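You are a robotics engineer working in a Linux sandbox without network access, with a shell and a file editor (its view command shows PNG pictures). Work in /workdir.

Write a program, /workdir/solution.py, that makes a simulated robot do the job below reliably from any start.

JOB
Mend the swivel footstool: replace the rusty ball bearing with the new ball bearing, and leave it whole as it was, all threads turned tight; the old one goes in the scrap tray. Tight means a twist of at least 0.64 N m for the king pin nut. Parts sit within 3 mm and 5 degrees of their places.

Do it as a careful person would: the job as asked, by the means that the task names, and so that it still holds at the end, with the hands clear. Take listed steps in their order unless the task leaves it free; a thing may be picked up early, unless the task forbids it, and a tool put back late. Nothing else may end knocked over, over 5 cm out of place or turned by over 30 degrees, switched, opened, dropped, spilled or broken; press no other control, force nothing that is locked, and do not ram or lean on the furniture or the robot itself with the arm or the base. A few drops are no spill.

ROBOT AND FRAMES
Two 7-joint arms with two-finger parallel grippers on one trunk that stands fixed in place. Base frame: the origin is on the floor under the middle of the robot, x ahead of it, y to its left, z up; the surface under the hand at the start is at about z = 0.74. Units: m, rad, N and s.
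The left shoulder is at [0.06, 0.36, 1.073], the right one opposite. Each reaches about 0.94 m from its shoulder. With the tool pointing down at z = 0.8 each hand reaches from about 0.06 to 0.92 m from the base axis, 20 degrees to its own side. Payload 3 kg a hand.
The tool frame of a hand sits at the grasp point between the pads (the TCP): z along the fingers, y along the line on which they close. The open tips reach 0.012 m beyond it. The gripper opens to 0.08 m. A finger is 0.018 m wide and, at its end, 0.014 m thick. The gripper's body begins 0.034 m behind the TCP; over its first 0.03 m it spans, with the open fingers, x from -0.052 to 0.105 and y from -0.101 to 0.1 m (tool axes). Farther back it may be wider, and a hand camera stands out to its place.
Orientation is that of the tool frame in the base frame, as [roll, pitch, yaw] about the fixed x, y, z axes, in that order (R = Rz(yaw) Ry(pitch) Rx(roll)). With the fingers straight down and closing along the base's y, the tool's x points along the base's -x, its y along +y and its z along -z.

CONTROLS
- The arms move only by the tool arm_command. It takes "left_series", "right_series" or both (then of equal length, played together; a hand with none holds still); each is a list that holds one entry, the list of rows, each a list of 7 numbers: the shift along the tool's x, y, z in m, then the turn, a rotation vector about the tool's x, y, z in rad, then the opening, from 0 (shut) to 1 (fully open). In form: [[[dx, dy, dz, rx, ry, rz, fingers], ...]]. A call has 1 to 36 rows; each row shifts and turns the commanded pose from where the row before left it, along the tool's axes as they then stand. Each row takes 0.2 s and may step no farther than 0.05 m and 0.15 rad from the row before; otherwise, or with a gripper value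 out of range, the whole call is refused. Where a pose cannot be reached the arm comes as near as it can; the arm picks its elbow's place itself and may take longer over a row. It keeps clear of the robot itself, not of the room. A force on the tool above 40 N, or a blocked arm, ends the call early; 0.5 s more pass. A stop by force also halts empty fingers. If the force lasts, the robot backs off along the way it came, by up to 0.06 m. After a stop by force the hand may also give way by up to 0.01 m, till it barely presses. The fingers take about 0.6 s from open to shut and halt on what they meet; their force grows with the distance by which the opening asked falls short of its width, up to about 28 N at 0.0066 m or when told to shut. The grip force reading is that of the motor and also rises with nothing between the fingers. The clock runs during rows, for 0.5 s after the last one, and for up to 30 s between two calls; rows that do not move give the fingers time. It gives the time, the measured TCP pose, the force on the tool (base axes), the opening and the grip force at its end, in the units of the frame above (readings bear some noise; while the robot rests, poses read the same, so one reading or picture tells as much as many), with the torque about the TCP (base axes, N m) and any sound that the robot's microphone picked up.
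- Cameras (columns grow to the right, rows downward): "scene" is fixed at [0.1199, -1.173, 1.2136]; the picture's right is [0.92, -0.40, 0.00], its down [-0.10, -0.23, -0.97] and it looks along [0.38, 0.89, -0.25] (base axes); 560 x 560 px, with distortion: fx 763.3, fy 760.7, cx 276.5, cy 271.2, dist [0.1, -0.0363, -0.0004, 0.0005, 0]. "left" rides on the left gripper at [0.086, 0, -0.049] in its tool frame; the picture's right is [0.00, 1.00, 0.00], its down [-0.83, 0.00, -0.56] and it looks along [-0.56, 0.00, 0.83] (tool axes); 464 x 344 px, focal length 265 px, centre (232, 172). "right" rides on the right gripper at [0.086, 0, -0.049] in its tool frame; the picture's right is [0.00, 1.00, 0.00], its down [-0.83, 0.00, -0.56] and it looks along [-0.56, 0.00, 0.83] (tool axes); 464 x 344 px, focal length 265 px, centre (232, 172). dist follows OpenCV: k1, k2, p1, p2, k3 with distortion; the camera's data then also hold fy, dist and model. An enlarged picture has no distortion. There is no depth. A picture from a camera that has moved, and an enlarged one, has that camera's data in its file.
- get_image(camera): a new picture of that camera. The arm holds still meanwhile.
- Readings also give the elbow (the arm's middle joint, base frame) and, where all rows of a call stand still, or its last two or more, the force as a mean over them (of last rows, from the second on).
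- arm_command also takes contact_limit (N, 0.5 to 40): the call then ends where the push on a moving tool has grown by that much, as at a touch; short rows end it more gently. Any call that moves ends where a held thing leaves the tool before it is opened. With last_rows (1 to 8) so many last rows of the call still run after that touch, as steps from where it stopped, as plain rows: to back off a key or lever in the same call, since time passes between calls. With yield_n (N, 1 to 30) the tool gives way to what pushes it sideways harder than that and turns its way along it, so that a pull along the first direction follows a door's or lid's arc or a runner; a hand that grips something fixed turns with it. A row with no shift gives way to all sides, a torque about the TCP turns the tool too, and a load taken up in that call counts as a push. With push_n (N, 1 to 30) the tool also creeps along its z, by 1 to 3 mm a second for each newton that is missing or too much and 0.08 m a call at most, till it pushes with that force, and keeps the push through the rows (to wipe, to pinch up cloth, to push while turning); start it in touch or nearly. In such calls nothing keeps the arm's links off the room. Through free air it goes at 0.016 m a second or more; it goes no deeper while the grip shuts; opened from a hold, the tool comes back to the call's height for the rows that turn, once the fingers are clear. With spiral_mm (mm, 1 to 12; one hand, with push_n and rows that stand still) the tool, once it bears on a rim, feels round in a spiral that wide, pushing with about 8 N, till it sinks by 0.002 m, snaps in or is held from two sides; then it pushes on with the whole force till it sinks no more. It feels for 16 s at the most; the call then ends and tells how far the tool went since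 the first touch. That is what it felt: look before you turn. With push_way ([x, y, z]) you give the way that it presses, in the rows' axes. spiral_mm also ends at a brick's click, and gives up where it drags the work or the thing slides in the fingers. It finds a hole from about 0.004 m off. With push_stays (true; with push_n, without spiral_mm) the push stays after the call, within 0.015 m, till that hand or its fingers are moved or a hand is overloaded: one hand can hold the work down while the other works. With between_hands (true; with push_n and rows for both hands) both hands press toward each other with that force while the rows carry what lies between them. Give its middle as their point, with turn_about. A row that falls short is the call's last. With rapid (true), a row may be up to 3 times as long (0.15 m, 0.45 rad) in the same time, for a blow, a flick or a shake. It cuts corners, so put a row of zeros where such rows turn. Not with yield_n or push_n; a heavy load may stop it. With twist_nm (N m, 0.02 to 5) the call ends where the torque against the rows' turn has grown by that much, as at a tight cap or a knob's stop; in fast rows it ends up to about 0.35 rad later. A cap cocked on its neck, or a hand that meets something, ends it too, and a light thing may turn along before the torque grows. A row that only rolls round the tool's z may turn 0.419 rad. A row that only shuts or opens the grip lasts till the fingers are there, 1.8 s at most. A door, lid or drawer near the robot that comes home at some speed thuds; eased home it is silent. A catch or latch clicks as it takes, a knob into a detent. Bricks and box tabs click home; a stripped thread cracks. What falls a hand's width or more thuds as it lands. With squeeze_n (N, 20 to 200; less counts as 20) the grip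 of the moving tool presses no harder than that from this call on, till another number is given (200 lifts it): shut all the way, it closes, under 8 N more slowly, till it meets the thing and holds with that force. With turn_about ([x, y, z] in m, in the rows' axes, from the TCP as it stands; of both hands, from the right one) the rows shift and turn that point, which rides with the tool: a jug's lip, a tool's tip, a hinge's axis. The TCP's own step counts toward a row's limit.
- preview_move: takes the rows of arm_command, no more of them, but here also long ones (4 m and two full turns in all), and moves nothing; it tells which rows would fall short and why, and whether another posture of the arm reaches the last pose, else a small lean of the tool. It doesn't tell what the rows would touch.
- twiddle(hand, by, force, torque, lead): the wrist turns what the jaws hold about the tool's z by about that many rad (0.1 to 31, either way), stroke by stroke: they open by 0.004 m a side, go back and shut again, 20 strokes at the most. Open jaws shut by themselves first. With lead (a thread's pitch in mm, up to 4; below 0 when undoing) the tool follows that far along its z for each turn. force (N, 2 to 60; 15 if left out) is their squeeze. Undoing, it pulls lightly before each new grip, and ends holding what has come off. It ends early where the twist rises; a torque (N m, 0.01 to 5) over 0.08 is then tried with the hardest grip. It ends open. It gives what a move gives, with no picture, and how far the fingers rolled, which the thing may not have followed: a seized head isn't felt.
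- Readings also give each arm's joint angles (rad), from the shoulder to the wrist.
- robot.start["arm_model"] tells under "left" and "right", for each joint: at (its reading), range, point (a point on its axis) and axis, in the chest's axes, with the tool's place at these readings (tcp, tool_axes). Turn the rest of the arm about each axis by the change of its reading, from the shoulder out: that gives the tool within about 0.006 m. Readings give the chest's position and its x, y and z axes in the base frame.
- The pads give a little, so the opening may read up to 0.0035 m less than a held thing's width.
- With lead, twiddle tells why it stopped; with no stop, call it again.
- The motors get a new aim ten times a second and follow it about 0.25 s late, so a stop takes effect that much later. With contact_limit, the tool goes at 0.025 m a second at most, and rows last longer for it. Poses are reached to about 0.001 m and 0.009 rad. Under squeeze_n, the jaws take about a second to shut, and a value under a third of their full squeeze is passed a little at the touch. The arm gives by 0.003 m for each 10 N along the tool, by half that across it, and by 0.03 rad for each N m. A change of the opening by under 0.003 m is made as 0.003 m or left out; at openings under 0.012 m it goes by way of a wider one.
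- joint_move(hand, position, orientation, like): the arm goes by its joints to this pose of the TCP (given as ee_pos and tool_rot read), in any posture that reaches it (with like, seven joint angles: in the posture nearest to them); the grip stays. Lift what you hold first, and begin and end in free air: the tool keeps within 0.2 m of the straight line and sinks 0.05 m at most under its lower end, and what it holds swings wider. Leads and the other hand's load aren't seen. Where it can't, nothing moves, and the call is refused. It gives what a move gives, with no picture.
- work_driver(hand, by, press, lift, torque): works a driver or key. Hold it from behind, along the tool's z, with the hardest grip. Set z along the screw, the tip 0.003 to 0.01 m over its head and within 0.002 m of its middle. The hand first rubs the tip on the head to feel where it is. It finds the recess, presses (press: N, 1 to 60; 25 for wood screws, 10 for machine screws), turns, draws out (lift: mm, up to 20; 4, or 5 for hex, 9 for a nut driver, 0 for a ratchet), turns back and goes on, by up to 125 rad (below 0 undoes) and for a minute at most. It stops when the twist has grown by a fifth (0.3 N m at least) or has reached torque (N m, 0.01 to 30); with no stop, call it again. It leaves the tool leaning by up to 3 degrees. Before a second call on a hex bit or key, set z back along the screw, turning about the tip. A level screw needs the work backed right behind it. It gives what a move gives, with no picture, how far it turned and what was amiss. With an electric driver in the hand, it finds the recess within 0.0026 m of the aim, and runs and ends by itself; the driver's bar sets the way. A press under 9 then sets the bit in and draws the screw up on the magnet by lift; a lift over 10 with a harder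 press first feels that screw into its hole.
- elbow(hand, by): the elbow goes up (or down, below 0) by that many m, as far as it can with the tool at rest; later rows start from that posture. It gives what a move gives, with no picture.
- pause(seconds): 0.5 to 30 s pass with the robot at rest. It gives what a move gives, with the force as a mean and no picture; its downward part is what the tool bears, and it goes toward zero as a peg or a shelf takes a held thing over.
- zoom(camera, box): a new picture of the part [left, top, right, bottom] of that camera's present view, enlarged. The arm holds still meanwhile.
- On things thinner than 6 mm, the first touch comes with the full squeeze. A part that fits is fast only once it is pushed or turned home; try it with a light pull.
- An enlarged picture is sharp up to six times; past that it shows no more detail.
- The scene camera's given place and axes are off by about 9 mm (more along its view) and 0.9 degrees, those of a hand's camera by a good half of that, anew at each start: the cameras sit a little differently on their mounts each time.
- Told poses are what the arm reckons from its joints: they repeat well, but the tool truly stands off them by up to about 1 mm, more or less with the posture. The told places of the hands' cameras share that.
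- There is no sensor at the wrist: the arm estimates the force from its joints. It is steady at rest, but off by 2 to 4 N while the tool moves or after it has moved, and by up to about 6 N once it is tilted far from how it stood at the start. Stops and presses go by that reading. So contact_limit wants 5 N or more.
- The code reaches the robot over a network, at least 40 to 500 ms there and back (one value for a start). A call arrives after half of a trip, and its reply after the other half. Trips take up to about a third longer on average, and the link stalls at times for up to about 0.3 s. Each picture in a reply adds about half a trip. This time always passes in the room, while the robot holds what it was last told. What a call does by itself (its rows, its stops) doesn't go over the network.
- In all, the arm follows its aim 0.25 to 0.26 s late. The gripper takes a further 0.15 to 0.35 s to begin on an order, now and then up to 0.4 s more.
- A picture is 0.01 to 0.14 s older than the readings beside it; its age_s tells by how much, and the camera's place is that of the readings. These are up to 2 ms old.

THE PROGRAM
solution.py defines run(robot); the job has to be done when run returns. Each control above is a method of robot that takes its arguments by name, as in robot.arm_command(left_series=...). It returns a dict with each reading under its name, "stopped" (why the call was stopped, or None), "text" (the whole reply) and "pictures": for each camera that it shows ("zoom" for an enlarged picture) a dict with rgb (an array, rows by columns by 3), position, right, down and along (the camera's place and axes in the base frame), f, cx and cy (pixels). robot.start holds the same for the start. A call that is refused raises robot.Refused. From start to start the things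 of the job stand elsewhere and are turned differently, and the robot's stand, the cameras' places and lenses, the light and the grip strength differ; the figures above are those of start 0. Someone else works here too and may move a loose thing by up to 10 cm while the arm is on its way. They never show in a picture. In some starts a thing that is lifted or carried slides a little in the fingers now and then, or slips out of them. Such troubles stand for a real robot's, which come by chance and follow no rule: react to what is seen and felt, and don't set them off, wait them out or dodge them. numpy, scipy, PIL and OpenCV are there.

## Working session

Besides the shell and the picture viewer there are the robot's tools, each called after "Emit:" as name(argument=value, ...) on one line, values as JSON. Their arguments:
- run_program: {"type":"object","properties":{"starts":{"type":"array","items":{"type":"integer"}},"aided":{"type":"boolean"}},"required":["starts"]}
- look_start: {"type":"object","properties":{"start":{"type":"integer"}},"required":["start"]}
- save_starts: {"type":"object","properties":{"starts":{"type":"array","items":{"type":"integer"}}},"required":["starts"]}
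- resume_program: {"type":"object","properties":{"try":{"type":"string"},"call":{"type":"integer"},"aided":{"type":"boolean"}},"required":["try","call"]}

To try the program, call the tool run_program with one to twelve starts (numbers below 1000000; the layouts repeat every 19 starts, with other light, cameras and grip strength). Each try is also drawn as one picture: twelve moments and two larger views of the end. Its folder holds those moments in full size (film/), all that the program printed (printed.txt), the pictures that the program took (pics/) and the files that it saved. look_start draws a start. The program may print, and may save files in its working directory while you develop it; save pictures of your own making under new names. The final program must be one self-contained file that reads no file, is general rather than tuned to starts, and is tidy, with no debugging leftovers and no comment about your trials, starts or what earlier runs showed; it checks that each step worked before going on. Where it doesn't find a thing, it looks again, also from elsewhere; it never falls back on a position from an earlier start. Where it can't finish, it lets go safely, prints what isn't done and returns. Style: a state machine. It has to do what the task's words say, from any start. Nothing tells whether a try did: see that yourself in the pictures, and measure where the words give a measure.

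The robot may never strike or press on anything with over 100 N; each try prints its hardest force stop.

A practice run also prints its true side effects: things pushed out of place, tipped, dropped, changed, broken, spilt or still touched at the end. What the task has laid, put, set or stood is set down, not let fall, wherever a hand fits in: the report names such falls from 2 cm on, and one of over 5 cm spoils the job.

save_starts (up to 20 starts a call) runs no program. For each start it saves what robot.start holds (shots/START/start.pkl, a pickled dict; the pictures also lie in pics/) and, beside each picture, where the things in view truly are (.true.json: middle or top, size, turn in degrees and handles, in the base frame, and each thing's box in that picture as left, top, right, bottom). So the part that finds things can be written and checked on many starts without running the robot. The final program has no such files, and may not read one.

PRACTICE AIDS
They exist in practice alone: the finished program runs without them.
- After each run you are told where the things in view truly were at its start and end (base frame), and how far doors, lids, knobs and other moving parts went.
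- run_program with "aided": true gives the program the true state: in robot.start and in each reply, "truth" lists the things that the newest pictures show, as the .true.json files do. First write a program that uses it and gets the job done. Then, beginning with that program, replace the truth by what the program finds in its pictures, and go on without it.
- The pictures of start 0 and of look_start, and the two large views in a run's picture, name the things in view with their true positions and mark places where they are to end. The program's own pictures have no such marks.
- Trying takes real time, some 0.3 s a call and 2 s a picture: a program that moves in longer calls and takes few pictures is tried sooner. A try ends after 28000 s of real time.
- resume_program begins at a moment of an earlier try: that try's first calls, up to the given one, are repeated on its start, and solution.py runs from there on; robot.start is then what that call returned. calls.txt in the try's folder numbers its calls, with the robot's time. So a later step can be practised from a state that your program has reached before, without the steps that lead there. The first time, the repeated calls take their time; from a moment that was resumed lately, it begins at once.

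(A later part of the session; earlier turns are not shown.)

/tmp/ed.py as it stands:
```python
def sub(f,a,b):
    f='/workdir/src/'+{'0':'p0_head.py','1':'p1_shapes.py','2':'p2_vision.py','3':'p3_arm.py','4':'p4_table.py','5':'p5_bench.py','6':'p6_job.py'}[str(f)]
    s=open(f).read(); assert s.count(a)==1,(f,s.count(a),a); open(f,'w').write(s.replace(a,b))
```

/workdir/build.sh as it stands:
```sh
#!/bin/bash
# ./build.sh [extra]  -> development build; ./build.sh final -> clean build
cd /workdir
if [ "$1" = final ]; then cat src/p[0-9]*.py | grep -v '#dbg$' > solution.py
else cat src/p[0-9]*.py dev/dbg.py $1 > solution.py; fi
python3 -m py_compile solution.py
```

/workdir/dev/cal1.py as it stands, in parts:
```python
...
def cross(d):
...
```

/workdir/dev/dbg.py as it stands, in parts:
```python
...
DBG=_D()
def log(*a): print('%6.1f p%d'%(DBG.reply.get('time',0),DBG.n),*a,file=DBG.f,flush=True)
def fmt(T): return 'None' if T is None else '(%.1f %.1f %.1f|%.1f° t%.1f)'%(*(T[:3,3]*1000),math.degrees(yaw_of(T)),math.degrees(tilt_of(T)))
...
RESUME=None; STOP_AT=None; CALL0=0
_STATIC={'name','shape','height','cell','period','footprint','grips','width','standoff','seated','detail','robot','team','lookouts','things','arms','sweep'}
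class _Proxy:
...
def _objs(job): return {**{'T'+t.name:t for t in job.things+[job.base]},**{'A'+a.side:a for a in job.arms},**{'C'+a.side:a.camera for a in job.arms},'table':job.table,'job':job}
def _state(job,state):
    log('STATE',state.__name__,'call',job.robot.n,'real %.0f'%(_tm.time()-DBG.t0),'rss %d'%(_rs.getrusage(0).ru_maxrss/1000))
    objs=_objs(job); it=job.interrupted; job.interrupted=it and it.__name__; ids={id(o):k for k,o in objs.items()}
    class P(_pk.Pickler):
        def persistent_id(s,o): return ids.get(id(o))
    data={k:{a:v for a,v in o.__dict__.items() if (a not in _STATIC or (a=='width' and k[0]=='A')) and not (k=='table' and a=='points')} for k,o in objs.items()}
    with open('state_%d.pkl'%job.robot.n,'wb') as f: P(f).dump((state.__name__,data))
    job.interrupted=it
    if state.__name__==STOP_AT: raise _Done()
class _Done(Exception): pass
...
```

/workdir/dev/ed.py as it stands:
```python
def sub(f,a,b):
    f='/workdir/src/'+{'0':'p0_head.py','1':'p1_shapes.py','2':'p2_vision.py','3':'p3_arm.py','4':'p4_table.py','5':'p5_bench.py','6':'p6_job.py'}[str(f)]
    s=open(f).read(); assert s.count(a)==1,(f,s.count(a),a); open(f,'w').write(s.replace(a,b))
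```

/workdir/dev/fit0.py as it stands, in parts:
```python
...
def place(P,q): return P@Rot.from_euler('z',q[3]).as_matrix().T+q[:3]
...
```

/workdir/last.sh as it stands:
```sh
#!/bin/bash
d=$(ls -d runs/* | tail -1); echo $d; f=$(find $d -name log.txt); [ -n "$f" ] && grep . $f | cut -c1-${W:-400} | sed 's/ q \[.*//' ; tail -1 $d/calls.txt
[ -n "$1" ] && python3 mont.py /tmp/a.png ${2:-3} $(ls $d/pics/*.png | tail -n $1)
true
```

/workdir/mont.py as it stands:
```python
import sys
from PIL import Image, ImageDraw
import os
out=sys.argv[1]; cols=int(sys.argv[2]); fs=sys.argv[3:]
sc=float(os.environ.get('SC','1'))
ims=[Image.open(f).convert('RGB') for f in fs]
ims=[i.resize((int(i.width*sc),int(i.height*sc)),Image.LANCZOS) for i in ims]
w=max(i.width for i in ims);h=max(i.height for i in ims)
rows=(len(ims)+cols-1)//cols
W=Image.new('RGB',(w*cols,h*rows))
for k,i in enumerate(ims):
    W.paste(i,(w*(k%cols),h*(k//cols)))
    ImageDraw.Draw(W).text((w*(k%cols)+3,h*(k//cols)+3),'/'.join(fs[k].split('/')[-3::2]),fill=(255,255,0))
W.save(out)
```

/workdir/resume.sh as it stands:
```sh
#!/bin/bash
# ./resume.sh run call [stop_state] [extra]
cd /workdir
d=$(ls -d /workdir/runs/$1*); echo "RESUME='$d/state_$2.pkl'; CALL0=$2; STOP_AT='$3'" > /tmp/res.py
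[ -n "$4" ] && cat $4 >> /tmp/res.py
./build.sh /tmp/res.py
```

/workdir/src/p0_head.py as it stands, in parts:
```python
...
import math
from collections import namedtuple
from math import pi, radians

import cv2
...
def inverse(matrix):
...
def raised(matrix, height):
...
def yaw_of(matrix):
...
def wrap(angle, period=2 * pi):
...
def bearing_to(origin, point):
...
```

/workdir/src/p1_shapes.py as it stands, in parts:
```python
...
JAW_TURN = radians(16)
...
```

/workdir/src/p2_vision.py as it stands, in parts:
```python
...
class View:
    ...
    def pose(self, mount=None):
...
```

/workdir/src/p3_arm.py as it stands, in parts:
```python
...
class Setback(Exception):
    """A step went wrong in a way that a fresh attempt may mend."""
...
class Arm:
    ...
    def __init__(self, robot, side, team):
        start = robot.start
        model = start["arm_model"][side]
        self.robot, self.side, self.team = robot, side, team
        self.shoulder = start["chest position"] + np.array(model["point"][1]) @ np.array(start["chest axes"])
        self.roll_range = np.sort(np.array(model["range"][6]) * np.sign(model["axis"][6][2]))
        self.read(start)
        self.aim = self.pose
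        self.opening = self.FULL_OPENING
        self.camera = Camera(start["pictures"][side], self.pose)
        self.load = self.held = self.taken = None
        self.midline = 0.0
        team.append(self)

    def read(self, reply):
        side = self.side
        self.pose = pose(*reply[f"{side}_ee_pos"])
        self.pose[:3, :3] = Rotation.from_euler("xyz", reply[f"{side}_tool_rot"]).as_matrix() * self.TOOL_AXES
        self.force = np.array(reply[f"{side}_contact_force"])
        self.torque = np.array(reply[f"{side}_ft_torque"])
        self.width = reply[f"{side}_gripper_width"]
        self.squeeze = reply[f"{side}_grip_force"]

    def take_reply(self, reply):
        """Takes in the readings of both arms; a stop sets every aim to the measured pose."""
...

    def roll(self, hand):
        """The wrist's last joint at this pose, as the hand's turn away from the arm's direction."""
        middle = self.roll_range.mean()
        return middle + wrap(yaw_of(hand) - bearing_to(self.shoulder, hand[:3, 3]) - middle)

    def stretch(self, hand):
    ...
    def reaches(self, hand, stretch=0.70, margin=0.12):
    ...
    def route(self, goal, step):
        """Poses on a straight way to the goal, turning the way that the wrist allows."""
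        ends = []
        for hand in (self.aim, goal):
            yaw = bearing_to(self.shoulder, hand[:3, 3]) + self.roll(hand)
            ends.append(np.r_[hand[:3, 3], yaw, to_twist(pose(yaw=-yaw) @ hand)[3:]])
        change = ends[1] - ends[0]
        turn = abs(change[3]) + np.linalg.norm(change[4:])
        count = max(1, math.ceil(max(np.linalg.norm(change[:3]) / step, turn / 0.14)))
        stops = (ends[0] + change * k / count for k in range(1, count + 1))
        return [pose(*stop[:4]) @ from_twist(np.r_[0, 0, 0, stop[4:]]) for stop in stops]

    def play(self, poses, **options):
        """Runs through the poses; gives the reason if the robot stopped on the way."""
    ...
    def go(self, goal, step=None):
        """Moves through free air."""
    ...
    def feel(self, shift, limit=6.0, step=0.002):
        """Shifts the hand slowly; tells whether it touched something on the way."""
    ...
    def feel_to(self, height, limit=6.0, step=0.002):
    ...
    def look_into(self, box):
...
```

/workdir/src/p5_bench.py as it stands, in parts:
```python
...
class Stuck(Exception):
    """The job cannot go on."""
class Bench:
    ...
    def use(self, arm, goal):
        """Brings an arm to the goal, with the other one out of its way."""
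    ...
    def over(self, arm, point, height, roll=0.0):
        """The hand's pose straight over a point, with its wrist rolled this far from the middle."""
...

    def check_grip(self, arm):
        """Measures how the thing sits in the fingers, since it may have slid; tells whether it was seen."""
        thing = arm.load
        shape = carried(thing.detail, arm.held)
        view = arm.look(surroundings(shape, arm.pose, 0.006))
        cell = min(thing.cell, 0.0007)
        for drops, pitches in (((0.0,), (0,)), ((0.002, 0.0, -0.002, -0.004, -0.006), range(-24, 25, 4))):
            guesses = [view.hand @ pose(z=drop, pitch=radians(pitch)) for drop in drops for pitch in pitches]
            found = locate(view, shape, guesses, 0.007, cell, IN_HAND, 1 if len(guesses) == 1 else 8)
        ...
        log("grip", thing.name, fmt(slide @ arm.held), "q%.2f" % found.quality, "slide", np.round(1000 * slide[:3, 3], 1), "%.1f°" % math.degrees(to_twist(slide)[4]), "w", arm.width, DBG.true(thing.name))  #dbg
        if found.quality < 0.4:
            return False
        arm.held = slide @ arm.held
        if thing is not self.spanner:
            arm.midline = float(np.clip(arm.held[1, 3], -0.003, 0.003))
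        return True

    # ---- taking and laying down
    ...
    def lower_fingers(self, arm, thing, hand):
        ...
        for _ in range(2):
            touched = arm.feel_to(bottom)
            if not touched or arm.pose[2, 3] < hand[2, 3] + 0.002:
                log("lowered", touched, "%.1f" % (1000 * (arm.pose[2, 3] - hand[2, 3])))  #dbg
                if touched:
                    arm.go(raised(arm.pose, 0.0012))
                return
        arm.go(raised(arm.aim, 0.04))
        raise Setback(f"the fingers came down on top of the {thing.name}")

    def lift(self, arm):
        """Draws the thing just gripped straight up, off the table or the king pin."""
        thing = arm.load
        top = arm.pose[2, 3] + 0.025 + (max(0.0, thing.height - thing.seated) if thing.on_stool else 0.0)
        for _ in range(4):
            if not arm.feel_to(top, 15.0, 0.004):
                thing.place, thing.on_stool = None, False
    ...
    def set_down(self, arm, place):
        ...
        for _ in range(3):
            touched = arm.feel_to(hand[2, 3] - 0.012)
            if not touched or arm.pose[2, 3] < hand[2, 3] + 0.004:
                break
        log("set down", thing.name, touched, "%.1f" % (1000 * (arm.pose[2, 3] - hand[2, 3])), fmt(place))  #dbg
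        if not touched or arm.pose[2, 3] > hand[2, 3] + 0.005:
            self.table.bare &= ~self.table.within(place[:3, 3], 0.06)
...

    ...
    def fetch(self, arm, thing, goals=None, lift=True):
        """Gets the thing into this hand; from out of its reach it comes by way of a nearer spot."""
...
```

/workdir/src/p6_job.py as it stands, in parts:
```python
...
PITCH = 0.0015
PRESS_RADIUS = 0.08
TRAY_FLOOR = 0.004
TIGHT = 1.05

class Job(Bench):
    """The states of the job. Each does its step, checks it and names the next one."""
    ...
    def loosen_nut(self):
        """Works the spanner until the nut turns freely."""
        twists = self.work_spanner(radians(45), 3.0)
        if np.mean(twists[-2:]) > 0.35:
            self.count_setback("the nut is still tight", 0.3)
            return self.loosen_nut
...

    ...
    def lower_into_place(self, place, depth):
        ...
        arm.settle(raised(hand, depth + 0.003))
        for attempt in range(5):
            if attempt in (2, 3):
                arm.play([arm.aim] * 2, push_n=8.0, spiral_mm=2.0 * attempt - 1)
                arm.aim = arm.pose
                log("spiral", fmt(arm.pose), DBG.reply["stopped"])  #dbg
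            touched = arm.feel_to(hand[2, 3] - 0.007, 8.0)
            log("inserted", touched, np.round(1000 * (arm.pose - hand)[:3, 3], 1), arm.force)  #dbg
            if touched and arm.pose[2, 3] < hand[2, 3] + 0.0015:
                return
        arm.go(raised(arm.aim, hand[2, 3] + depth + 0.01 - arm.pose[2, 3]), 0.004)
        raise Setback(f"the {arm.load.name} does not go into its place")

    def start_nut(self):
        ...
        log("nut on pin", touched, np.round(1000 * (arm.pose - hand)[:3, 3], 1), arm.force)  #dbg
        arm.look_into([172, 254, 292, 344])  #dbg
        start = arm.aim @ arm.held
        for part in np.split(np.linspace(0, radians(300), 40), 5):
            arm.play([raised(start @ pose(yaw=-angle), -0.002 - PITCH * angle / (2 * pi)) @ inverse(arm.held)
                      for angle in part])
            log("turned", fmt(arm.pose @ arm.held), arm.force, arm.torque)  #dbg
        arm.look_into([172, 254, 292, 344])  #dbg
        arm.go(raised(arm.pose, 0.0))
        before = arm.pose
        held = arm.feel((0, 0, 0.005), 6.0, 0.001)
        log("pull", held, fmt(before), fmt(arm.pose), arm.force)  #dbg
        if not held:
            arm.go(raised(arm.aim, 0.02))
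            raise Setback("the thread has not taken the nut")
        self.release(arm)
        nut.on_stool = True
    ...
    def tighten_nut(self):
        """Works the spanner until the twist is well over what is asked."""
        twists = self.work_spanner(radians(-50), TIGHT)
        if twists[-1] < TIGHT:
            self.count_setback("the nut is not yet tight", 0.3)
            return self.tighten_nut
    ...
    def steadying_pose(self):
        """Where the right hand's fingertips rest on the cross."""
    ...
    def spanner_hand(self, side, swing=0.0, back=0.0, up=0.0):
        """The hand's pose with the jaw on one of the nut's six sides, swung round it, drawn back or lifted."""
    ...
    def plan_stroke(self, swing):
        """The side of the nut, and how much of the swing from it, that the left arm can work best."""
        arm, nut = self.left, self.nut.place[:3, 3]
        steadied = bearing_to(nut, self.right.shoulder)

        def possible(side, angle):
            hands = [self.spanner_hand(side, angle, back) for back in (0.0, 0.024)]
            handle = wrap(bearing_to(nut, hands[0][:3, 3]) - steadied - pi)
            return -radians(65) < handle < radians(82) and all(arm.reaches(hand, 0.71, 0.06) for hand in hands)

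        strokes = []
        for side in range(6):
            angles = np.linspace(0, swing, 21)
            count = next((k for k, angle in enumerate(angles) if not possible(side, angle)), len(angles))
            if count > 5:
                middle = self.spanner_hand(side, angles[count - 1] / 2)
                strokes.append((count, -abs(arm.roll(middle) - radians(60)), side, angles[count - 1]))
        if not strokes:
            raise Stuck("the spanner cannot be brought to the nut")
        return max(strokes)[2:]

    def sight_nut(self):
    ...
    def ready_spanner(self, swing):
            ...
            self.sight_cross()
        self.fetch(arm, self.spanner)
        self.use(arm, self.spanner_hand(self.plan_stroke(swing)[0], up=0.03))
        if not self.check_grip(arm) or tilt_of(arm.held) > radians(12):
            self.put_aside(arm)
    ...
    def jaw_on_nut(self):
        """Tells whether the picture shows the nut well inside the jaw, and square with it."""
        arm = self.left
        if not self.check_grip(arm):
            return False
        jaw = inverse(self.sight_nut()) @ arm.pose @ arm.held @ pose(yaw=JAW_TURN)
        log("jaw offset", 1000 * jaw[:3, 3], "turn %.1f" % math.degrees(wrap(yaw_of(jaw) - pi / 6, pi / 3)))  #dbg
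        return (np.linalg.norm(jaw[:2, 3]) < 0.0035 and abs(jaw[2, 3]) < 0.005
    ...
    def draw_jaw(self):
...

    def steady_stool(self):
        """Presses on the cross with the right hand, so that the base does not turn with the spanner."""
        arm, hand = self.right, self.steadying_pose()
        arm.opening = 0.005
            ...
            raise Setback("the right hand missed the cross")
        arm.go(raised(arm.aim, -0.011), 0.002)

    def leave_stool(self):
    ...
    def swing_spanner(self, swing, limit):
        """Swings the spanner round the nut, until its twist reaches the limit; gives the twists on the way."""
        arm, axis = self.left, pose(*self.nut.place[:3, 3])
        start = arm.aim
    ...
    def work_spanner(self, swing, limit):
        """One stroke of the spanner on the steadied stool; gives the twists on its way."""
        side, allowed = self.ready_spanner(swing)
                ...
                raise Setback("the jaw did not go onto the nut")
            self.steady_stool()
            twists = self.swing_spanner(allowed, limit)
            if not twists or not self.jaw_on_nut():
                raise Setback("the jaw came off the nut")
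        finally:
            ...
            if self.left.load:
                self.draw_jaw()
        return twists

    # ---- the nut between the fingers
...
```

```bash
cd /workdir; cat > /tmp/x1.py <<'E'
def _run(robot):
    job=Job(robot); a=job.left
    def st(t): log(t,fmt(a.pose),np.array(DBG.reply['left_joint angles']),np.array(DBG.reply['left_elbow']),DBG.reply['stopped'])
    p=np.array([0.6,0.29,1.0])
    a.go(job.over(a,p,0)); st('mid')
    for r in (60,110,125,140,160,175):
        try: a.play([a.aim@pose(yaw=wrap(yaw_of(job.over(a,p,0,radians(r)))-yaw_of(a.aim))*k/10) for k in range(1,11)])
        except Setback as e: log(e)
        st('roll %d'%r)
    for r in (120,60,0):
        a.play([a.aim@pose(yaw=wrap(yaw_of(job.over(a,p,0,radians(r)))-yaw_of(a.aim))*k/10) for k in range(1,11)]); st('back %d'%r)
    a.go(pose(0,-0.2)@a.aim); st('moved'); a.go(pose(0,0.2)@a.aim); st('moved back')
    r=robot.elbow(hand='left',by=0.3); a.take_reply(r); st('elbow'); log(r['text'][:400], list(r.keys()))
    a.go(raised(a.aim,0.02)); st('after')
    r=robot.elbow(hand='left',by=-0.2); a.take_reply(r); st('elbow down')
    a.go(pose(0,-0.2)@a.aim); st('moved'); a.go(pose(0,0.2)@a.aim); st('moved back')
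    r=robot.elbow(hand='left',by=0.3); a.take_reply(r); st('elbow')
    try:
        r=robot.elbow(hand='left',by=0.3); a.take_reply(r); st('elbow again')
    except robot.Refused as e: log('refused',e)
    log(robot.start['arm_model']['left'])
E
./build.sh /tmp/x1.py
```

```text
(no output)
```

Emit:
run_program(starts=[3], aided=true)

```text
start 3: the program ran to its end; ended at 50 s after 19 calls; force stops 0; side effects: none; picture: runs/029_start3/film.png
truly, at the start (base frame, m): footstool base middle [0.606, 0.281, 0.812], turned -8.0 degrees; new ball bearing middle [0.717, 0.013, 0.745], turned -103.0 degrees; seat cross middle [0.606, 0.281, 0.871], turned -8.0 degrees; round wooden seat middle [0.606, 0.281, 0.886], turned -8.0 degrees; swivel scrap top [0.711, -0.14, 0.744], turned -92.0 degrees; spanner middle [0.587, -0.025, 0.745], turned -109.0 degrees; scrap tray middle [0.711, -0.14, 0.752], turned -92.0 degrees
truly, at the end (base frame, m): footstool base middle [0.606, 0.281, 0.812], turned -8.0 degrees; new ball bearing middle [0.717, 0.013, 0.745], turned -103.0 degrees; seat cross middle [0.606, 0.281, 0.871], turned -8.0 degrees; round wooden seat middle [0.606, 0.281, 0.886], turned -8.0 degrees; swivel scrap top [0.711, -0.14, 0.744], turned -92.0 degrees; spanner middle [0.587, -0.025, 0.745], turned -109.0 degrees; scrap tray middle [0.711, -0.14, 0.752], turned -92.0 degrees
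```

```bash
cd /workdir; W=1500 ./last.sh
```

```text
runs/029_start3
   2.5 p0 mid (599.3 289.4 999.6|-7.3° t0.0) [ 0.02  0.07  0.11  2.17 -0.01  0.9   0.01] [0.16 0.35 1.38] None
   5.6 p0 roll 60 (599.8 290.0 999.8|52.6° t0.2) [ 0.06  0.07  0.07  2.17 -0.01  0.9   1.06] [0.16 0.35 1.38] None
   8.7 p0 roll 110 (600.0 290.2 999.7|102.5° t0.1) [ 0.09  0.07  0.04  2.17 -0.01  0.89  1.92] [0.16 0.35 1.38] None
  11.8 p0 roll 125 (599.8 290.0 999.8|117.4° t0.1) [ 1.16  0.14 -1.05  2.17  0.16  0.9   2.06] [0.16 0.31 1.38] None
  14.9 p0 roll 140 (599.8 289.7 1000.2|132.5° t0.1) [ 1.49  0.44 -1.45  2.15  0.53  1.    2.07] [0.15 0.22 1.35] None
  18.0 p0 roll 160 (600.2 289.8 1000.2|152.7° t0.1) [ 1.49  1.12 -1.68  2.08  1.12  1.45  2.07] [0.17 0.09 1.22] None
  21.1 p0 SHORT left (600.0 290.0 1000.0|167.6° t0.0) (596.3 295.7 1001.5|159.6° t0.2) [1.335, 1.716, -1.943, 2.066, 1.525, 1.967, 2.072] ht_joint angles: [0.452, 0.091, 0.073, 1.744, -0.007, 1.307, 0.527]
right_elbow: [0.1572, -0.3059, 1.3799]
left joints allow a turn about the tool's z of: [5.76, 0.0]
chest position: [-0.0, -0.0001, 1.073]
chest axes: [[1.0, 0.0, 0.0], [0.0, 1.0, 0.0], [0.0, 0.0, 1.0]]
head pan, tilt: [0.143, 0.803]
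  21.1 p0 the left arm fell short of its way
  21.1 p0 roll 175 (596.3 295.7 1001.5|159.6° t0.2) [ 1.33  1.72 -1.94  2.07  1.52  1.97  2.07] [0.21 0.07 1.06] None
  24.2 p0 back 120 (596.8 295.0 1002.1|112.5° t0.1) [ 1.43  1.43 -1.81  2.07  1.33  1.71  1.28] [0.18 0.07 1.14] None
  27.3 p0 back 60 (596.8 294.9 1002.0|52.6° t0.3) [ 1.44  1.35 -1.78  2.07  1.27  1.64  0.26] [0.18 0.07 1.16] None
  30.4 p0 back 0 (596.6 295.6 1001.7|-7.4° t0.3) [ 1.46  1.23 -1.73  2.08  1.2   1.55 -0.77] [0.17 0.08 1.19] None
  34.0 p0 moved (595.6 95.1 1001.1|-7.4° t0.3) [ 1.48  0.46 -1.13  1.95  0.49  1.04  0.  ] [0.15 0.2  1.34] None
  36.1 p0 moved back (596.5 295.4 1001.1|-7.3° t0.4) [ 1.43  0.27 -1.36  2.17  0.33  0.94 -0.25] [0.15 0.27 1.37] None
  37.4 p0 elbow (596.4 295.7 1001.1|-7.4° t0.3) [ 1.38  0.21 -1.29  2.18  0.26  0.93 -0.2 ] [0.16 0.29 1.38] None
  37.4 p0 time: 37.4
left_ee_pos: [0.5964, 0.2957, 1.0011]
left_tool_rot: [-3.138, -0.003, 3.012]
left_contact_force: [0.1, -0.2, 0.2]
left_ft_torque: [-0.06, 0.02, 0.03]
left_gripper_width: 0.0799
left_grip_force: 0.1
left_joint angles: [1.377, 0.211, -1.292, 2.178, 0.26, 0.925, -0.195]
left_elbow: [0.1551, 0.2891, 1.3767]
left hand out of reach, approached as far as the arm can: row 1
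right_ee_pos: [0.572 ['stopped', 'text', 'time', 'left_ee_pos', 'left_tool_rot', 'left_contact_force', 'left_ft_torque', 'left_gripper_width', 'left_grip_force', 'left_joint angles', 'left_elbow', 'left hand out of reach, approached as far as the arm can', 'right_ee_pos', 'right_tool_rot', 'right_contact_force', 'right_ft_torque', 'right_gripper_width', 'right_grip_force', 'right_joint angles', 'right_elbow', 'chest position', 'chest axes', 'head pan, tilt', 'truth', 'pictures']
  38.8 p0 after (596.6 295.5 1021.7|-7.3° t0.3) [ 1.44  0.15 -1.35  2.16  0.18  0.96 -0.14] [0.15 0.31 1.38] None
  41.3 p0 elbow down (596.4 295.3 1021.9|-7.5° t0.2) [ 1.46  1.24 -1.78  2.06  1.19  1.59 -0.77] [0.17 0.08 1.19] None
  44.6 p0 moved (595.7 94.9 1020.5|-7.5° t0.1) [ 1.53  0.46 -1.19  1.93  0.48  1.08  0.01] [0.14 0.2  1.34] None
  46.9 p0 moved back (596.1 295.6 1021.4|-7.5° t0.2) [ 1.53  0.25 -1.46  2.16  0.3   0.98 -0.23] [0.14 0.28 1.38] None
  48.2 p0 elbow (596.2 295.2 1021.4|-7.5° t0.1) [ 1.49  0.17 -1.4   2.16  0.21  0.96 -0.16] [0.15 0.3  1.38] None
  49.4 p0 elbow again (596.2 295.1 1021.4|-7.5° t0.2) [ 1.49  0.17 -1.4   2.16  0.21  0.96 -0.16] [0.15 0.3  1.38] None
  49.4 p0 {'at': [-0.08098, -0.7559, -0.02985, 2.50909, -0.02112, 1.38858, -0.09948], 'range': [[-2.86234, 2.86234], [-1.72788, 1.72788], [-2.86234, 2.86234], [0.10472, 3.03687], [-2.86234, 2.86234], [-0.57596, 3.12414], [-3.64774, 2.07694]], 'point': [[0.06, 0.36, 0.0], [0.06, 0.36, 0.0], [-0.1561, 0.3425, 0.2299], [-0.0964, 0.3498, 0.2865], [0.2941, 0.3903, 0.2979], [0.2941, 0.3903, 0.2979], [0.3816, 0.399, 0.1909]], 'axis': [[0.0, 0.0, -1.0], [-0.0809, 0.9967, 0.0], [0.6837, 0.0555, -0.7276], [-0.1026, 0.9945, -0.0205], [-0.9786, -0.0972, 0.1815], [-0.0988, 0.9951, 0.0003], [0.0004, -0.0003, 1.0]], 'slides':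 [False, False, False, False, False, False, False], 'tcp': [0.3815, 0.399, 0.0909], 'tool_axes': [[-1.0, 0.0006, 0.0004], [0.0006, 1.0, 0.0003], [-0.0004, 0.0003, -1.0]]}
  49.4 p0 END real 52
19 49.4 s elbow
```

```bash
cd /workdir; cp -r src /tmp/src_028; cat > /tmp/e.py <<'E'
import sys; sys.path.insert(0,'dev')
from ed import sub
# roll unwrapping
sub(3,'''        self.roll_range = np.sort(np.array(model["range"][6]) * np.sign(model["axis"][6][2]))
''','''        self.roll_sense = np.sign(model["axis"][6][2])
        self.roll_range = np.sort(np.array(model["range"][6]) * self.roll_sense)
''')
sub(3,'''        self.squeeze = reply[f"{side}_grip_force"]
''','''        self.squeeze = reply[f"{side}_grip_force"]
        self.last_joint = reply[f"{side}_joint angles"][6] * self.roll_sense
''')
sub(3,'''    def roll(self, hand):
        """The wrist's last joint at this pose, as the hand's turn away from the arm's direction."""
        middle = self.roll_range.mean()
        return middle + wrap(yaw_of(hand) - bearing_to(self.shoulder, hand[:3, 3]) - middle)
''','''    def roll(self, hand, near=None):
        """The wrist's last joint at this pose, as the hand's turn away from the arm's direction."""
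        near = self.roll_range.mean() if near is None else near
        return near + wrap(yaw_of(hand) - bearing_to(self.shoulder, hand[:3, 3]) - near)
''')
sub(3,'''        ends = []
        for hand in (self.aim, goal):
            yaw = bearing_to(self.shoulder, hand[:3, 3]) + self.roll(hand)
''','''        first = self.roll(self.aim, self.last_joint)
        last = self.roll(goal, first) if abs(self.roll(goal, first) - first) < 0.2 else self.roll(goal)
        ends = []
        for hand, roll in ((self.aim, first), (goal, last)):
            yaw = bearing_to(self.shoulder, hand[:3, 3]) + roll
''')
# grip check that can leave the noted grip alone
sub(5,'''    def check_grip(self, arm):
        """Measures how the thing sits in the fingers, since it may have slid; tells whether it was seen."""
        thing = arm.load
''','''    def sight_load(self, arm):
        """The pose of the thing in hand, in the hand's frame, or None if it is not to be seen."""
        thing = arm.load
''')
sub(5,'''        if found.quality < 0.4:
            return False
        arm.held = slide @ arm.held
        if thing is not self.spanner:
            arm.midline = float(np.clip(arm.held[1, 3], -0.003, 0.003))
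        return True
''','''        return slide @ arm.held if found.quality >= 0.4 else None

    def check_grip(self, arm):
        """Notes how the thing sits in the fingers, since it may have slid; tells whether it was seen."""
        held = self.sight_load(arm)
        if held is not None:
            arm.held = held
            if arm.load is not self.spanner:
                arm.midline = float(np.clip(held[1, 3], -0.003, 0.003))
        return held is not None
''')
sub(5,'''            touched = arm.feel_to(bottom)
            if not touched or arm.pose[2, 3] < hand[2, 3] + 0.002:
''','''            touched = arm.feel_to(bottom, 6.0, 0.0012)
            if not touched or arm.pose[2, 3] < hand[2, 3] + 0.002:
''')
sub(5,'''            touched = arm.feel_to(hand[2, 3] - 0.012)
            if not touched or arm.pose[2, 3] < hand[2, 3] + 0.004:
                break
''','''            touched = arm.feel_to(hand[2, 3] - 0.012, 6.0, 0.0015)
            if not touched or arm.pose[2, 3] < hand[2, 3] + 0.003:
                break
''')
sub(5,"if not touched or arm.pose[2, 3] > hand[2, 3] + 0.005:","if not touched or arm.pose[2, 3] > hand[2, 3] + 0.009:")
# insertion
sub(6,'''        for attempt in range(5):
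            if attempt in (2, 3):
                arm.play([arm.aim] * 2, push_n=8.0, spiral_mm=2.0 * attempt - 1)
                arm.aim = arm.pose
                log("spiral", fmt(arm.pose), DBG.reply["stopped"])  #dbg
            touched = arm.feel_to(hand[2, 3] - 0.007, 8.0)
            log("inserted", touched, np.round(1000 * (arm.pose - hand)[:3, 3], 1), arm.force)  #dbg
            if touched and arm.pose[2, 3] < hand[2, 3] + 0.0015:
                return
''','''        spirals = [3.0, 5.0]
        for _ in range(8):
            before = arm.pose[2, 3]
            touched = arm.feel_to(hand[2, 3] - 0.007, 8.0)
            blocked = before - arm.pose[2, 3] < 0.0006
            log("inserted", touched, np.round(1000 * (arm.pose - hand)[:3, 3], 1), arm.force)  #dbg
            if touched and arm.pose[2, 3] < hand[2, 3] + (0.003 if blocked else 0.0015):
                return
            if not touched or (blocked and not spirals):
                break
            if blocked:
                arm.play([arm.aim] * 2, push_n=8.0, spiral_mm=spirals.pop(0))
                arm.aim = arm.pose
                log("spiral", fmt(arm.pose), DBG.reply["stopped"])  #dbg
''')
# start_nut
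sub(6,'''        arm.look_into([172, 254, 292, 344])  #dbg
        start = arm.aim @ arm.held
        for part in np.split(np.linspace(0, radians(300), 40), 5):
            arm.play([raised(start @ pose(yaw=-angle), -0.002 - PITCH * angle / (2 * pi)) @ inverse(arm.held)
                      for angle in part])
            log("turned", fmt(arm.pose @ arm.held), arm.force, arm.torque)  #dbg
        arm.look_into([172, 254, 292, 344])  #dbg
        arm.go(raised(arm.pose, 0.0))
        before = arm.pose
        held = arm.feel((0, 0, 0.005), 6.0, 0.001)
        log("pull", held, fmt(before), fmt(arm.pose), arm.force)  #dbg
        if not held:
            arm.go(raised(arm.aim, 0.02))
            raise Setback("the thread has not taken the nut")
''','''        if touched:
            start = arm.aim @ arm.held
            log("turning", fmt(start))  #dbg
            arm.play([raised(start @ pose(yaw=-angle), -0.002 - PITCH * angle / (2 * pi)) @ inverse(arm.held)
                      for angle in np.linspace(0, radians(300), 40)])
            log("turned", fmt(arm.pose @ arm.held), arm.force, arm.torque)  #dbg
            arm.go(arm.pose)
        if not touched or not arm.feel((0, 0, 0.005), 6.0, 0.001):
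            arm.go(raised(arm.aim, 0.02))
            raise Setback("the thread has not taken the nut")
        log("pulled", fmt(arm.pose @ arm.held))  #dbg
''')
# stroke choice
sub(6,'''        def possible(side, angle):
            hands = [self.spanner_hand(side, angle, back) for back in (0.0, 0.024)]
            handle = wrap(bearing_to(nut, hands[0][:3, 3]) - steadied - pi)
            return -radians(65) < handle < radians(82) and all(arm.reaches(hand, 0.71, 0.06) for hand in hands)

        strokes = []
        for side in range(6):
            angles = np.linspace(0, swing, 21)
            count = next((k for k, angle in enumerate(angles) if not possible(side, angle)), len(angles))
            if count > 5:
                middle = self.spanner_hand(side, angles[count - 1] / 2)
                strokes.append((count, -abs(arm.roll(middle) - radians(60)), side, angles[count - 1]))
        if not strokes:
            raise Stuck("the spanner cannot be brought to the nut")
        return max(strokes)[2:]
''','''        def handle(side, angle):
            return wrap(bearing_to(nut, self.spanner_hand(side, angle)[:3, 3]) - steadied - pi)

        def possible(side, angle):
            return -radians(65) < handle(side, angle) < radians(82) and all(
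                arm.reaches(self.spanner_hand(side, angle, back), 0.71, 0.06) for back in (0.0, 0.024))

        strokes = []
        for side in range(6):
            angles = list(takewhile(lambda angle: possible(side, angle), np.linspace(0, swing, 21)))
            if len(angles) > 5:
                strokes.append((min(len(angles), 14), abs(handle(side, angles[5])), side, angles[-1]))
        log("strokes", [(s[0], round(math.degrees(handle(s[2], 0))), round(math.degrees(s[3]))) for s in strokes])  #dbg
        if not strokes:
            raise Stuck("the spanner cannot be brought to the nut")
        return max(strokes)[2:]
''')
sub(6,'''        """The side of the nut, and how much of the swing from it, that the left arm can work best."""
''','''        """The side of the nut to work from, and how much of the swing the arms allow from there.

        A stroke is best when it is long enough, and pushes the stool along the steadied arm of the cross.
        """
''')
sub(0,"from collections import namedtuple\n","from collections import namedtuple\nfrom itertools import takewhile\n")
sub(6,'''        steadied = bearing_to(nut, self.right.shoulder)
''','''        steadied = bearing_to(nut, self.steadying_pose()[:3, 3])
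''')
sub(6,'''        if not self.check_grip(arm):
            return False
        jaw = inverse(self.sight_nut()) @ arm.pose @ arm.held @ pose(yaw=JAW_TURN)
''','''        held = self.sight_load(arm)
        if held is None:
            return False
        jaw = inverse(self.sight_nut()) @ arm.pose @ held @ pose(yaw=JAW_TURN)
''')
sub(6,'''    def steady_stool(self):
        """Presses on the cross with the right hand, so that the base does not turn with the spanner."""
''','''    def steady_stool(self, swing):
        """Presses on the cross with the right hand, down and against the push that the spanner will give."""
''')
sub(6,'''        arm.go(raised(arm.aim, -0.011), 0.002)
''','''        axis = self.nut.place[:3, 3]
        outward = pose(yaw=bearing_to(axis, hand[:3, 3]))[:3, 0]
        push = pose(yaw=bearing_to(axis, self.left.pose[:3, 3]) + math.copysign(pi / 2, swing) + swing / 4)[:3, 0]
        wanted = arm.force + [0, 0, PRESS] + 9.0 * (push @ outward) * outward
        for _ in range(4):
            lack = wanted - arm.force
            arm.go(pose(*(-(lack @ outward) * outward - [0, 0, lack[2]]) / 2200) @ arm.aim, 0.002)
            log("press", arm.force, wanted, fmt(arm.pose), fmt(arm.aim))  #dbg
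''')
sub(6,"PRESS_RADIUS = 0.08\n","PRESS, PRESS_RADIUS = 29.0, 0.08\n")
sub(6,"TIGHT = 1.05","TIGHT = 1.1")
sub(6,'''        start = arm.aim
        arm.play([start] * 2)
        force, torque, twists, angle = arm.force, arm.torque, [], 0.0
        while angle < abs(swing) and (not twists or twists[-1] < limit):
            angle = min(abs(swing), angle + (0.03 if twists and twists[-1] > limit - 0.4 else 0.06))
            if arm.play([axis @ pose(yaw=math.copysign(angle, swing)) @ inverse(axis) @ start]):
                break
            moment = arm.torque - torque + np.cross(arm.pose[:3, 3] - axis[:3, 3], arm.force - force)
            twists.append(-moment[2] * np.sign(swing))
        log("twists", np.array(twists), "to %.1f°" % math.degrees(angle), "right", self.right.force)  #dbg
        arm.go(axis @ pose(yaw=-math.copysign(0.04 * max(twists[-1:] + [0.3]), swing)) @ inverse(axis) @ arm.pose, 0.003)
        return twists
''','''        start, way = arm.aim, np.sign(swing)
        arm.play([start] * 2)
        force, torque, width = arm.force, arm.torque, arm.width
        twists, angle = [0.0], 0.0
        widths = []  #dbg
        while angle < abs(swing) and np.mean(twists[-2:]) < limit and arm.width < width + 0.003:
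            angle = min(abs(swing), angle + (0.03 if twists[-1] > limit - 0.4 else 0.06))
            if arm.play([axis @ pose(yaw=way * angle) @ inverse(axis) @ start]):
                raise Setback("the spanner's stroke was stopped")
            moment = arm.torque - torque + np.cross(arm.pose[:3, 3] - axis[:3, 3], arm.force - force)
            twists.append(-way * moment[2])
            widths.append(1000 * (arm.width - width))  #dbg
        log("twists", np.array(twists), "to %.1f°" % math.degrees(angle), "right", self.right.force, "widths", np.array(widths))  #dbg
        eased = axis @ pose(yaw=-way * 0.025 * max(twists[-1], 0.5)) @ inverse(axis) @ arm.pose
        arm.go(eased @ pose(yaw=-way * (arm.width - width) / self.spanner.width), 0.003)
        log("eased", arm.width, arm.force - force, arm.torque - torque)  #dbg
        return np.mean(twists[-2:])
''')
sub(6,'''        """Swings the spanner round the nut, until its twist reaches the limit; gives the twists on the way."""
''','''        """Swings the spanner round the nut and eases off again; gives the twist at the stroke's end.

        The stroke ends early where the twist reaches the limit, or the shank prises the fingers apart.
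        """
''')
sub(6,'''        """One stroke of the spanner on the steadied stool; gives the twists on its way."""''','''        """One stroke of the spanner on the steadied stool; gives the twist at its end."""''')
sub(6,'''            self.steady_stool()
            twists = self.swing_spanner(allowed, limit)
            if not twists or not self.jaw_on_nut():
''','''            self.steady_stool(swing)
            twist = self.swing_spanner(allowed, limit)
            if not self.jaw_on_nut():
''')
sub(6,'''                self.draw_jaw()
        return twists
''','''                self.draw_jaw()
        return twist
''')
sub(6,'''        twists = self.work_spanner(radians(45), 3.0)
        if np.mean(twists[-2:]) > 0.35:
''','''        if self.work_spanner(radians(45), 3.0) > 0.4:
''')
sub(6,'''        twists = self.work_spanner(radians(-50), TIGHT)
        if twists[-1] < TIGHT:
''','''        if self.work_spanner(radians(-50), TIGHT) < TIGHT:
''')
sub(6,'''        self.fetch(arm, self.spanner)
        self.use(arm, self.spanner_hand(self.plan''','''        self.fetch(arm, self.spanner)
        _checkpoint(self)  #dbg
        self.use(arm, self.spanner_hand(self.plan''')
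E
python3 /tmp/e.py
cat >> dev/dbg.py <<'E'
def _checkpoint(job): _state(job,DBG.state,False)
E
python3 - <<'E'
p='/workdir/dev/dbg.py'; s=open(p).read()
s=s.replace("def _state(job,state):\n","def _state(job,state,stop=True):\n    DBG.state=state\n").replace("if state.__name__==STOP_AT:","if stop and state.__name__==STOP_AT:")
s=s.replace("'lookouts','things','arms','sweep'}","'lookouts','things','arms','sweep','roll_sense'}")
open(p,'w').write(s)
E
grep -n "def leave_stool" -A6 src/p6_job.py
./resume.sh 028_start5 89 unscrew_nut
```

```text
496:    def leave_stool(self):
497-        arm = self.right
498-        if distance(arm.pose, self.stool) < 0.2:
499-            arm.go(raised(arm.pose, 0.01), 0.004)
500-            arm.go(pose(*(-0.08 * level(arm.aim)[:3, 0])) @ raised(arm.aim, 0.06))
501-
502-    def swing_spanner(self, swing, limit):
```

Emit:
resume_program(try="028_start5", call=89, aided=true)

```text
start 5: the program ran to its end; ended at 465 s after 203 calls; force stops 1, the hardest at 40 N; side effects: swivel spanner is still touched; picture: runs/030_start5/film.png
truly, at the start (base frame, m): footstool base middle [0.77, 0.299, 0.812], turned -82.0 degrees; new ball bearing middle [0.767, -0.019, 0.745], turned -123.0 degrees; bearing ring middle [0.77, 0.299, 0.862], turned -82.0 degrees; seat cross middle [0.77, 0.299, 0.871], turned -82.0 degrees; round wooden seat middle [0.77, 0.299, 0.886], turned -82.0 degrees; rusty ball bearing middle [0.77, 0.299, 0.853], turned -82.0 degrees; swivel scrap top [0.769, -0.163, 0.744], turned -115.0 degrees; spanner middle [0.618, -0.084, 0.745], turned -79.0 degrees
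truly, at the end (base frame, m): footstool base middle [0.769, 0.298, 0.812], turned -82.0 degrees; new ball bearing middle [0.767, -0.019, 0.745], turned -123.0 degrees; bearing ring middle [0.769, 0.299, 0.862], turned -73.0 degrees; seat cross middle [0.768, 0.298, 0.871], turned -48.0 degrees; round wooden seat middle [0.626, 0.562, 0.763], turned 20.0 degrees; king pin nut middle [0.769, 0.298, 0.88], turned -82.0 degrees; swivel scrap top [0.769, -0.163, 0.744], turned -115.0 degrees; spanner middle [0.382, 0.448, 1.044], turned -179.0 degrees
Stopped, since the right arm fell short of its way. Not done: the rusty bearing is not in the tray; the new bearing is not in the stool; the nut is not tightened; the seat is not back on
```

```bash
cd /workdir; W=300 ./last.sh | tail -32
```

```text
chest position: [-0.0001, -0.0, 1.0729]
chest axes: [[1.0, 0.0, 0.0], [0.0, 1.0, 0.0], [0.0, 0.0, 1.0]]
stops so far: 1, the hardest at 40 N
 449.8 p36 SETBACK the right arm fell short of its way
 449.8 p36 STATE recover call 285 real 855 rss 111
 449.8 p36 STATE loosen_nut call 285 real 855 rss 111
 449.8 p36 STATE loosen_nut call 285 real 855 rss 111
 449.8 p36 strokes [(14, -47, 45), (14, 13, 45)]
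 450.7 p36 SHORT right (708.1 241.4 1060.0|43.0° t46.2) (708.1 241.4 939.9|43.0° t46.2) [0.422, 1.094, 0.476, 1.093, -0.909, 0.283, 0.518]  far as the arm can: row 1 (row 1: the arm would meet the other arm; short by 0.04 m and 0.0 rad)
right joints allow a turn about the tool's z of: [0.349, 0.0]
chest position: [-0.0001, -0.0, 1.0729]
chest axes: [[1.0, 0.0, 0.0], [0.0, 1.0, 0.0], [0.0, 0.0, 1.0]]
stops so far: 1, the hardest at 40 N
 450.7 p36 SETBACK the right arm fell short of its way
 450.7 p36 STATE recover call 286 real 858 rss 111
 450.7 p36 STATE loosen_nut call 286 real 858 rss 111
 450.7 p36 STATE loosen_nut call 286 real 858 rss 111
 450.7 p36 strokes [(14, -47, 45), (14, 13, 45)]
 451.6 p36 SHORT right (708.1 241.4 1060.0|43.0° t46.2) (708.1 241.4 939.9|43.0° t46.2) [0.422, 1.094, 0.476, 1.093, -0.909, 0.283, 0.518]  far as the arm can: row 1 (row 1: the arm would meet the other arm; short by 0.04 m and 0.0 rad)
right joints allow a turn about the tool's z of: [0.349, 0.0]
chest position: [-0.0001, -0.0, 1.0729]
chest axes: [[1.0, 0.0, 0.0], [0.0, 1.0, 0.0], [0.0, 0.0, 1.0]]
stops so far: 1, the hardest at 40 N
 451.6 p36 SETBACK the right arm fell short of its way
 451.6 p36 STUCK the right arm fell short of its way
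 452.5 p36 SHORT right (708.1 241.4 1060.0|43.0° t46.2) (708.1 241.4 939.9|43.0° t46.2) [0.422, 1.094, 0.476, 1.093, -0.909, 0.283, 0.518]  far as the arm can: row 1 (row 1: the arm would meet the other arm; short by 0.04 m and 0.0 rad)
right joints allow a turn about the tool's z of: [0.349, 0.0]
chest position: [-0.0001, -0.0, 1.0729]
chest axes: [[1.0, 0.0, 0.0], [0.0, 1.0, 0.0], [0.0, 0.0, 1.0]]
stops so far: 1, the hardest at 40 N
 465.1 p36 END real 887
292 465.1 s arm_command
```

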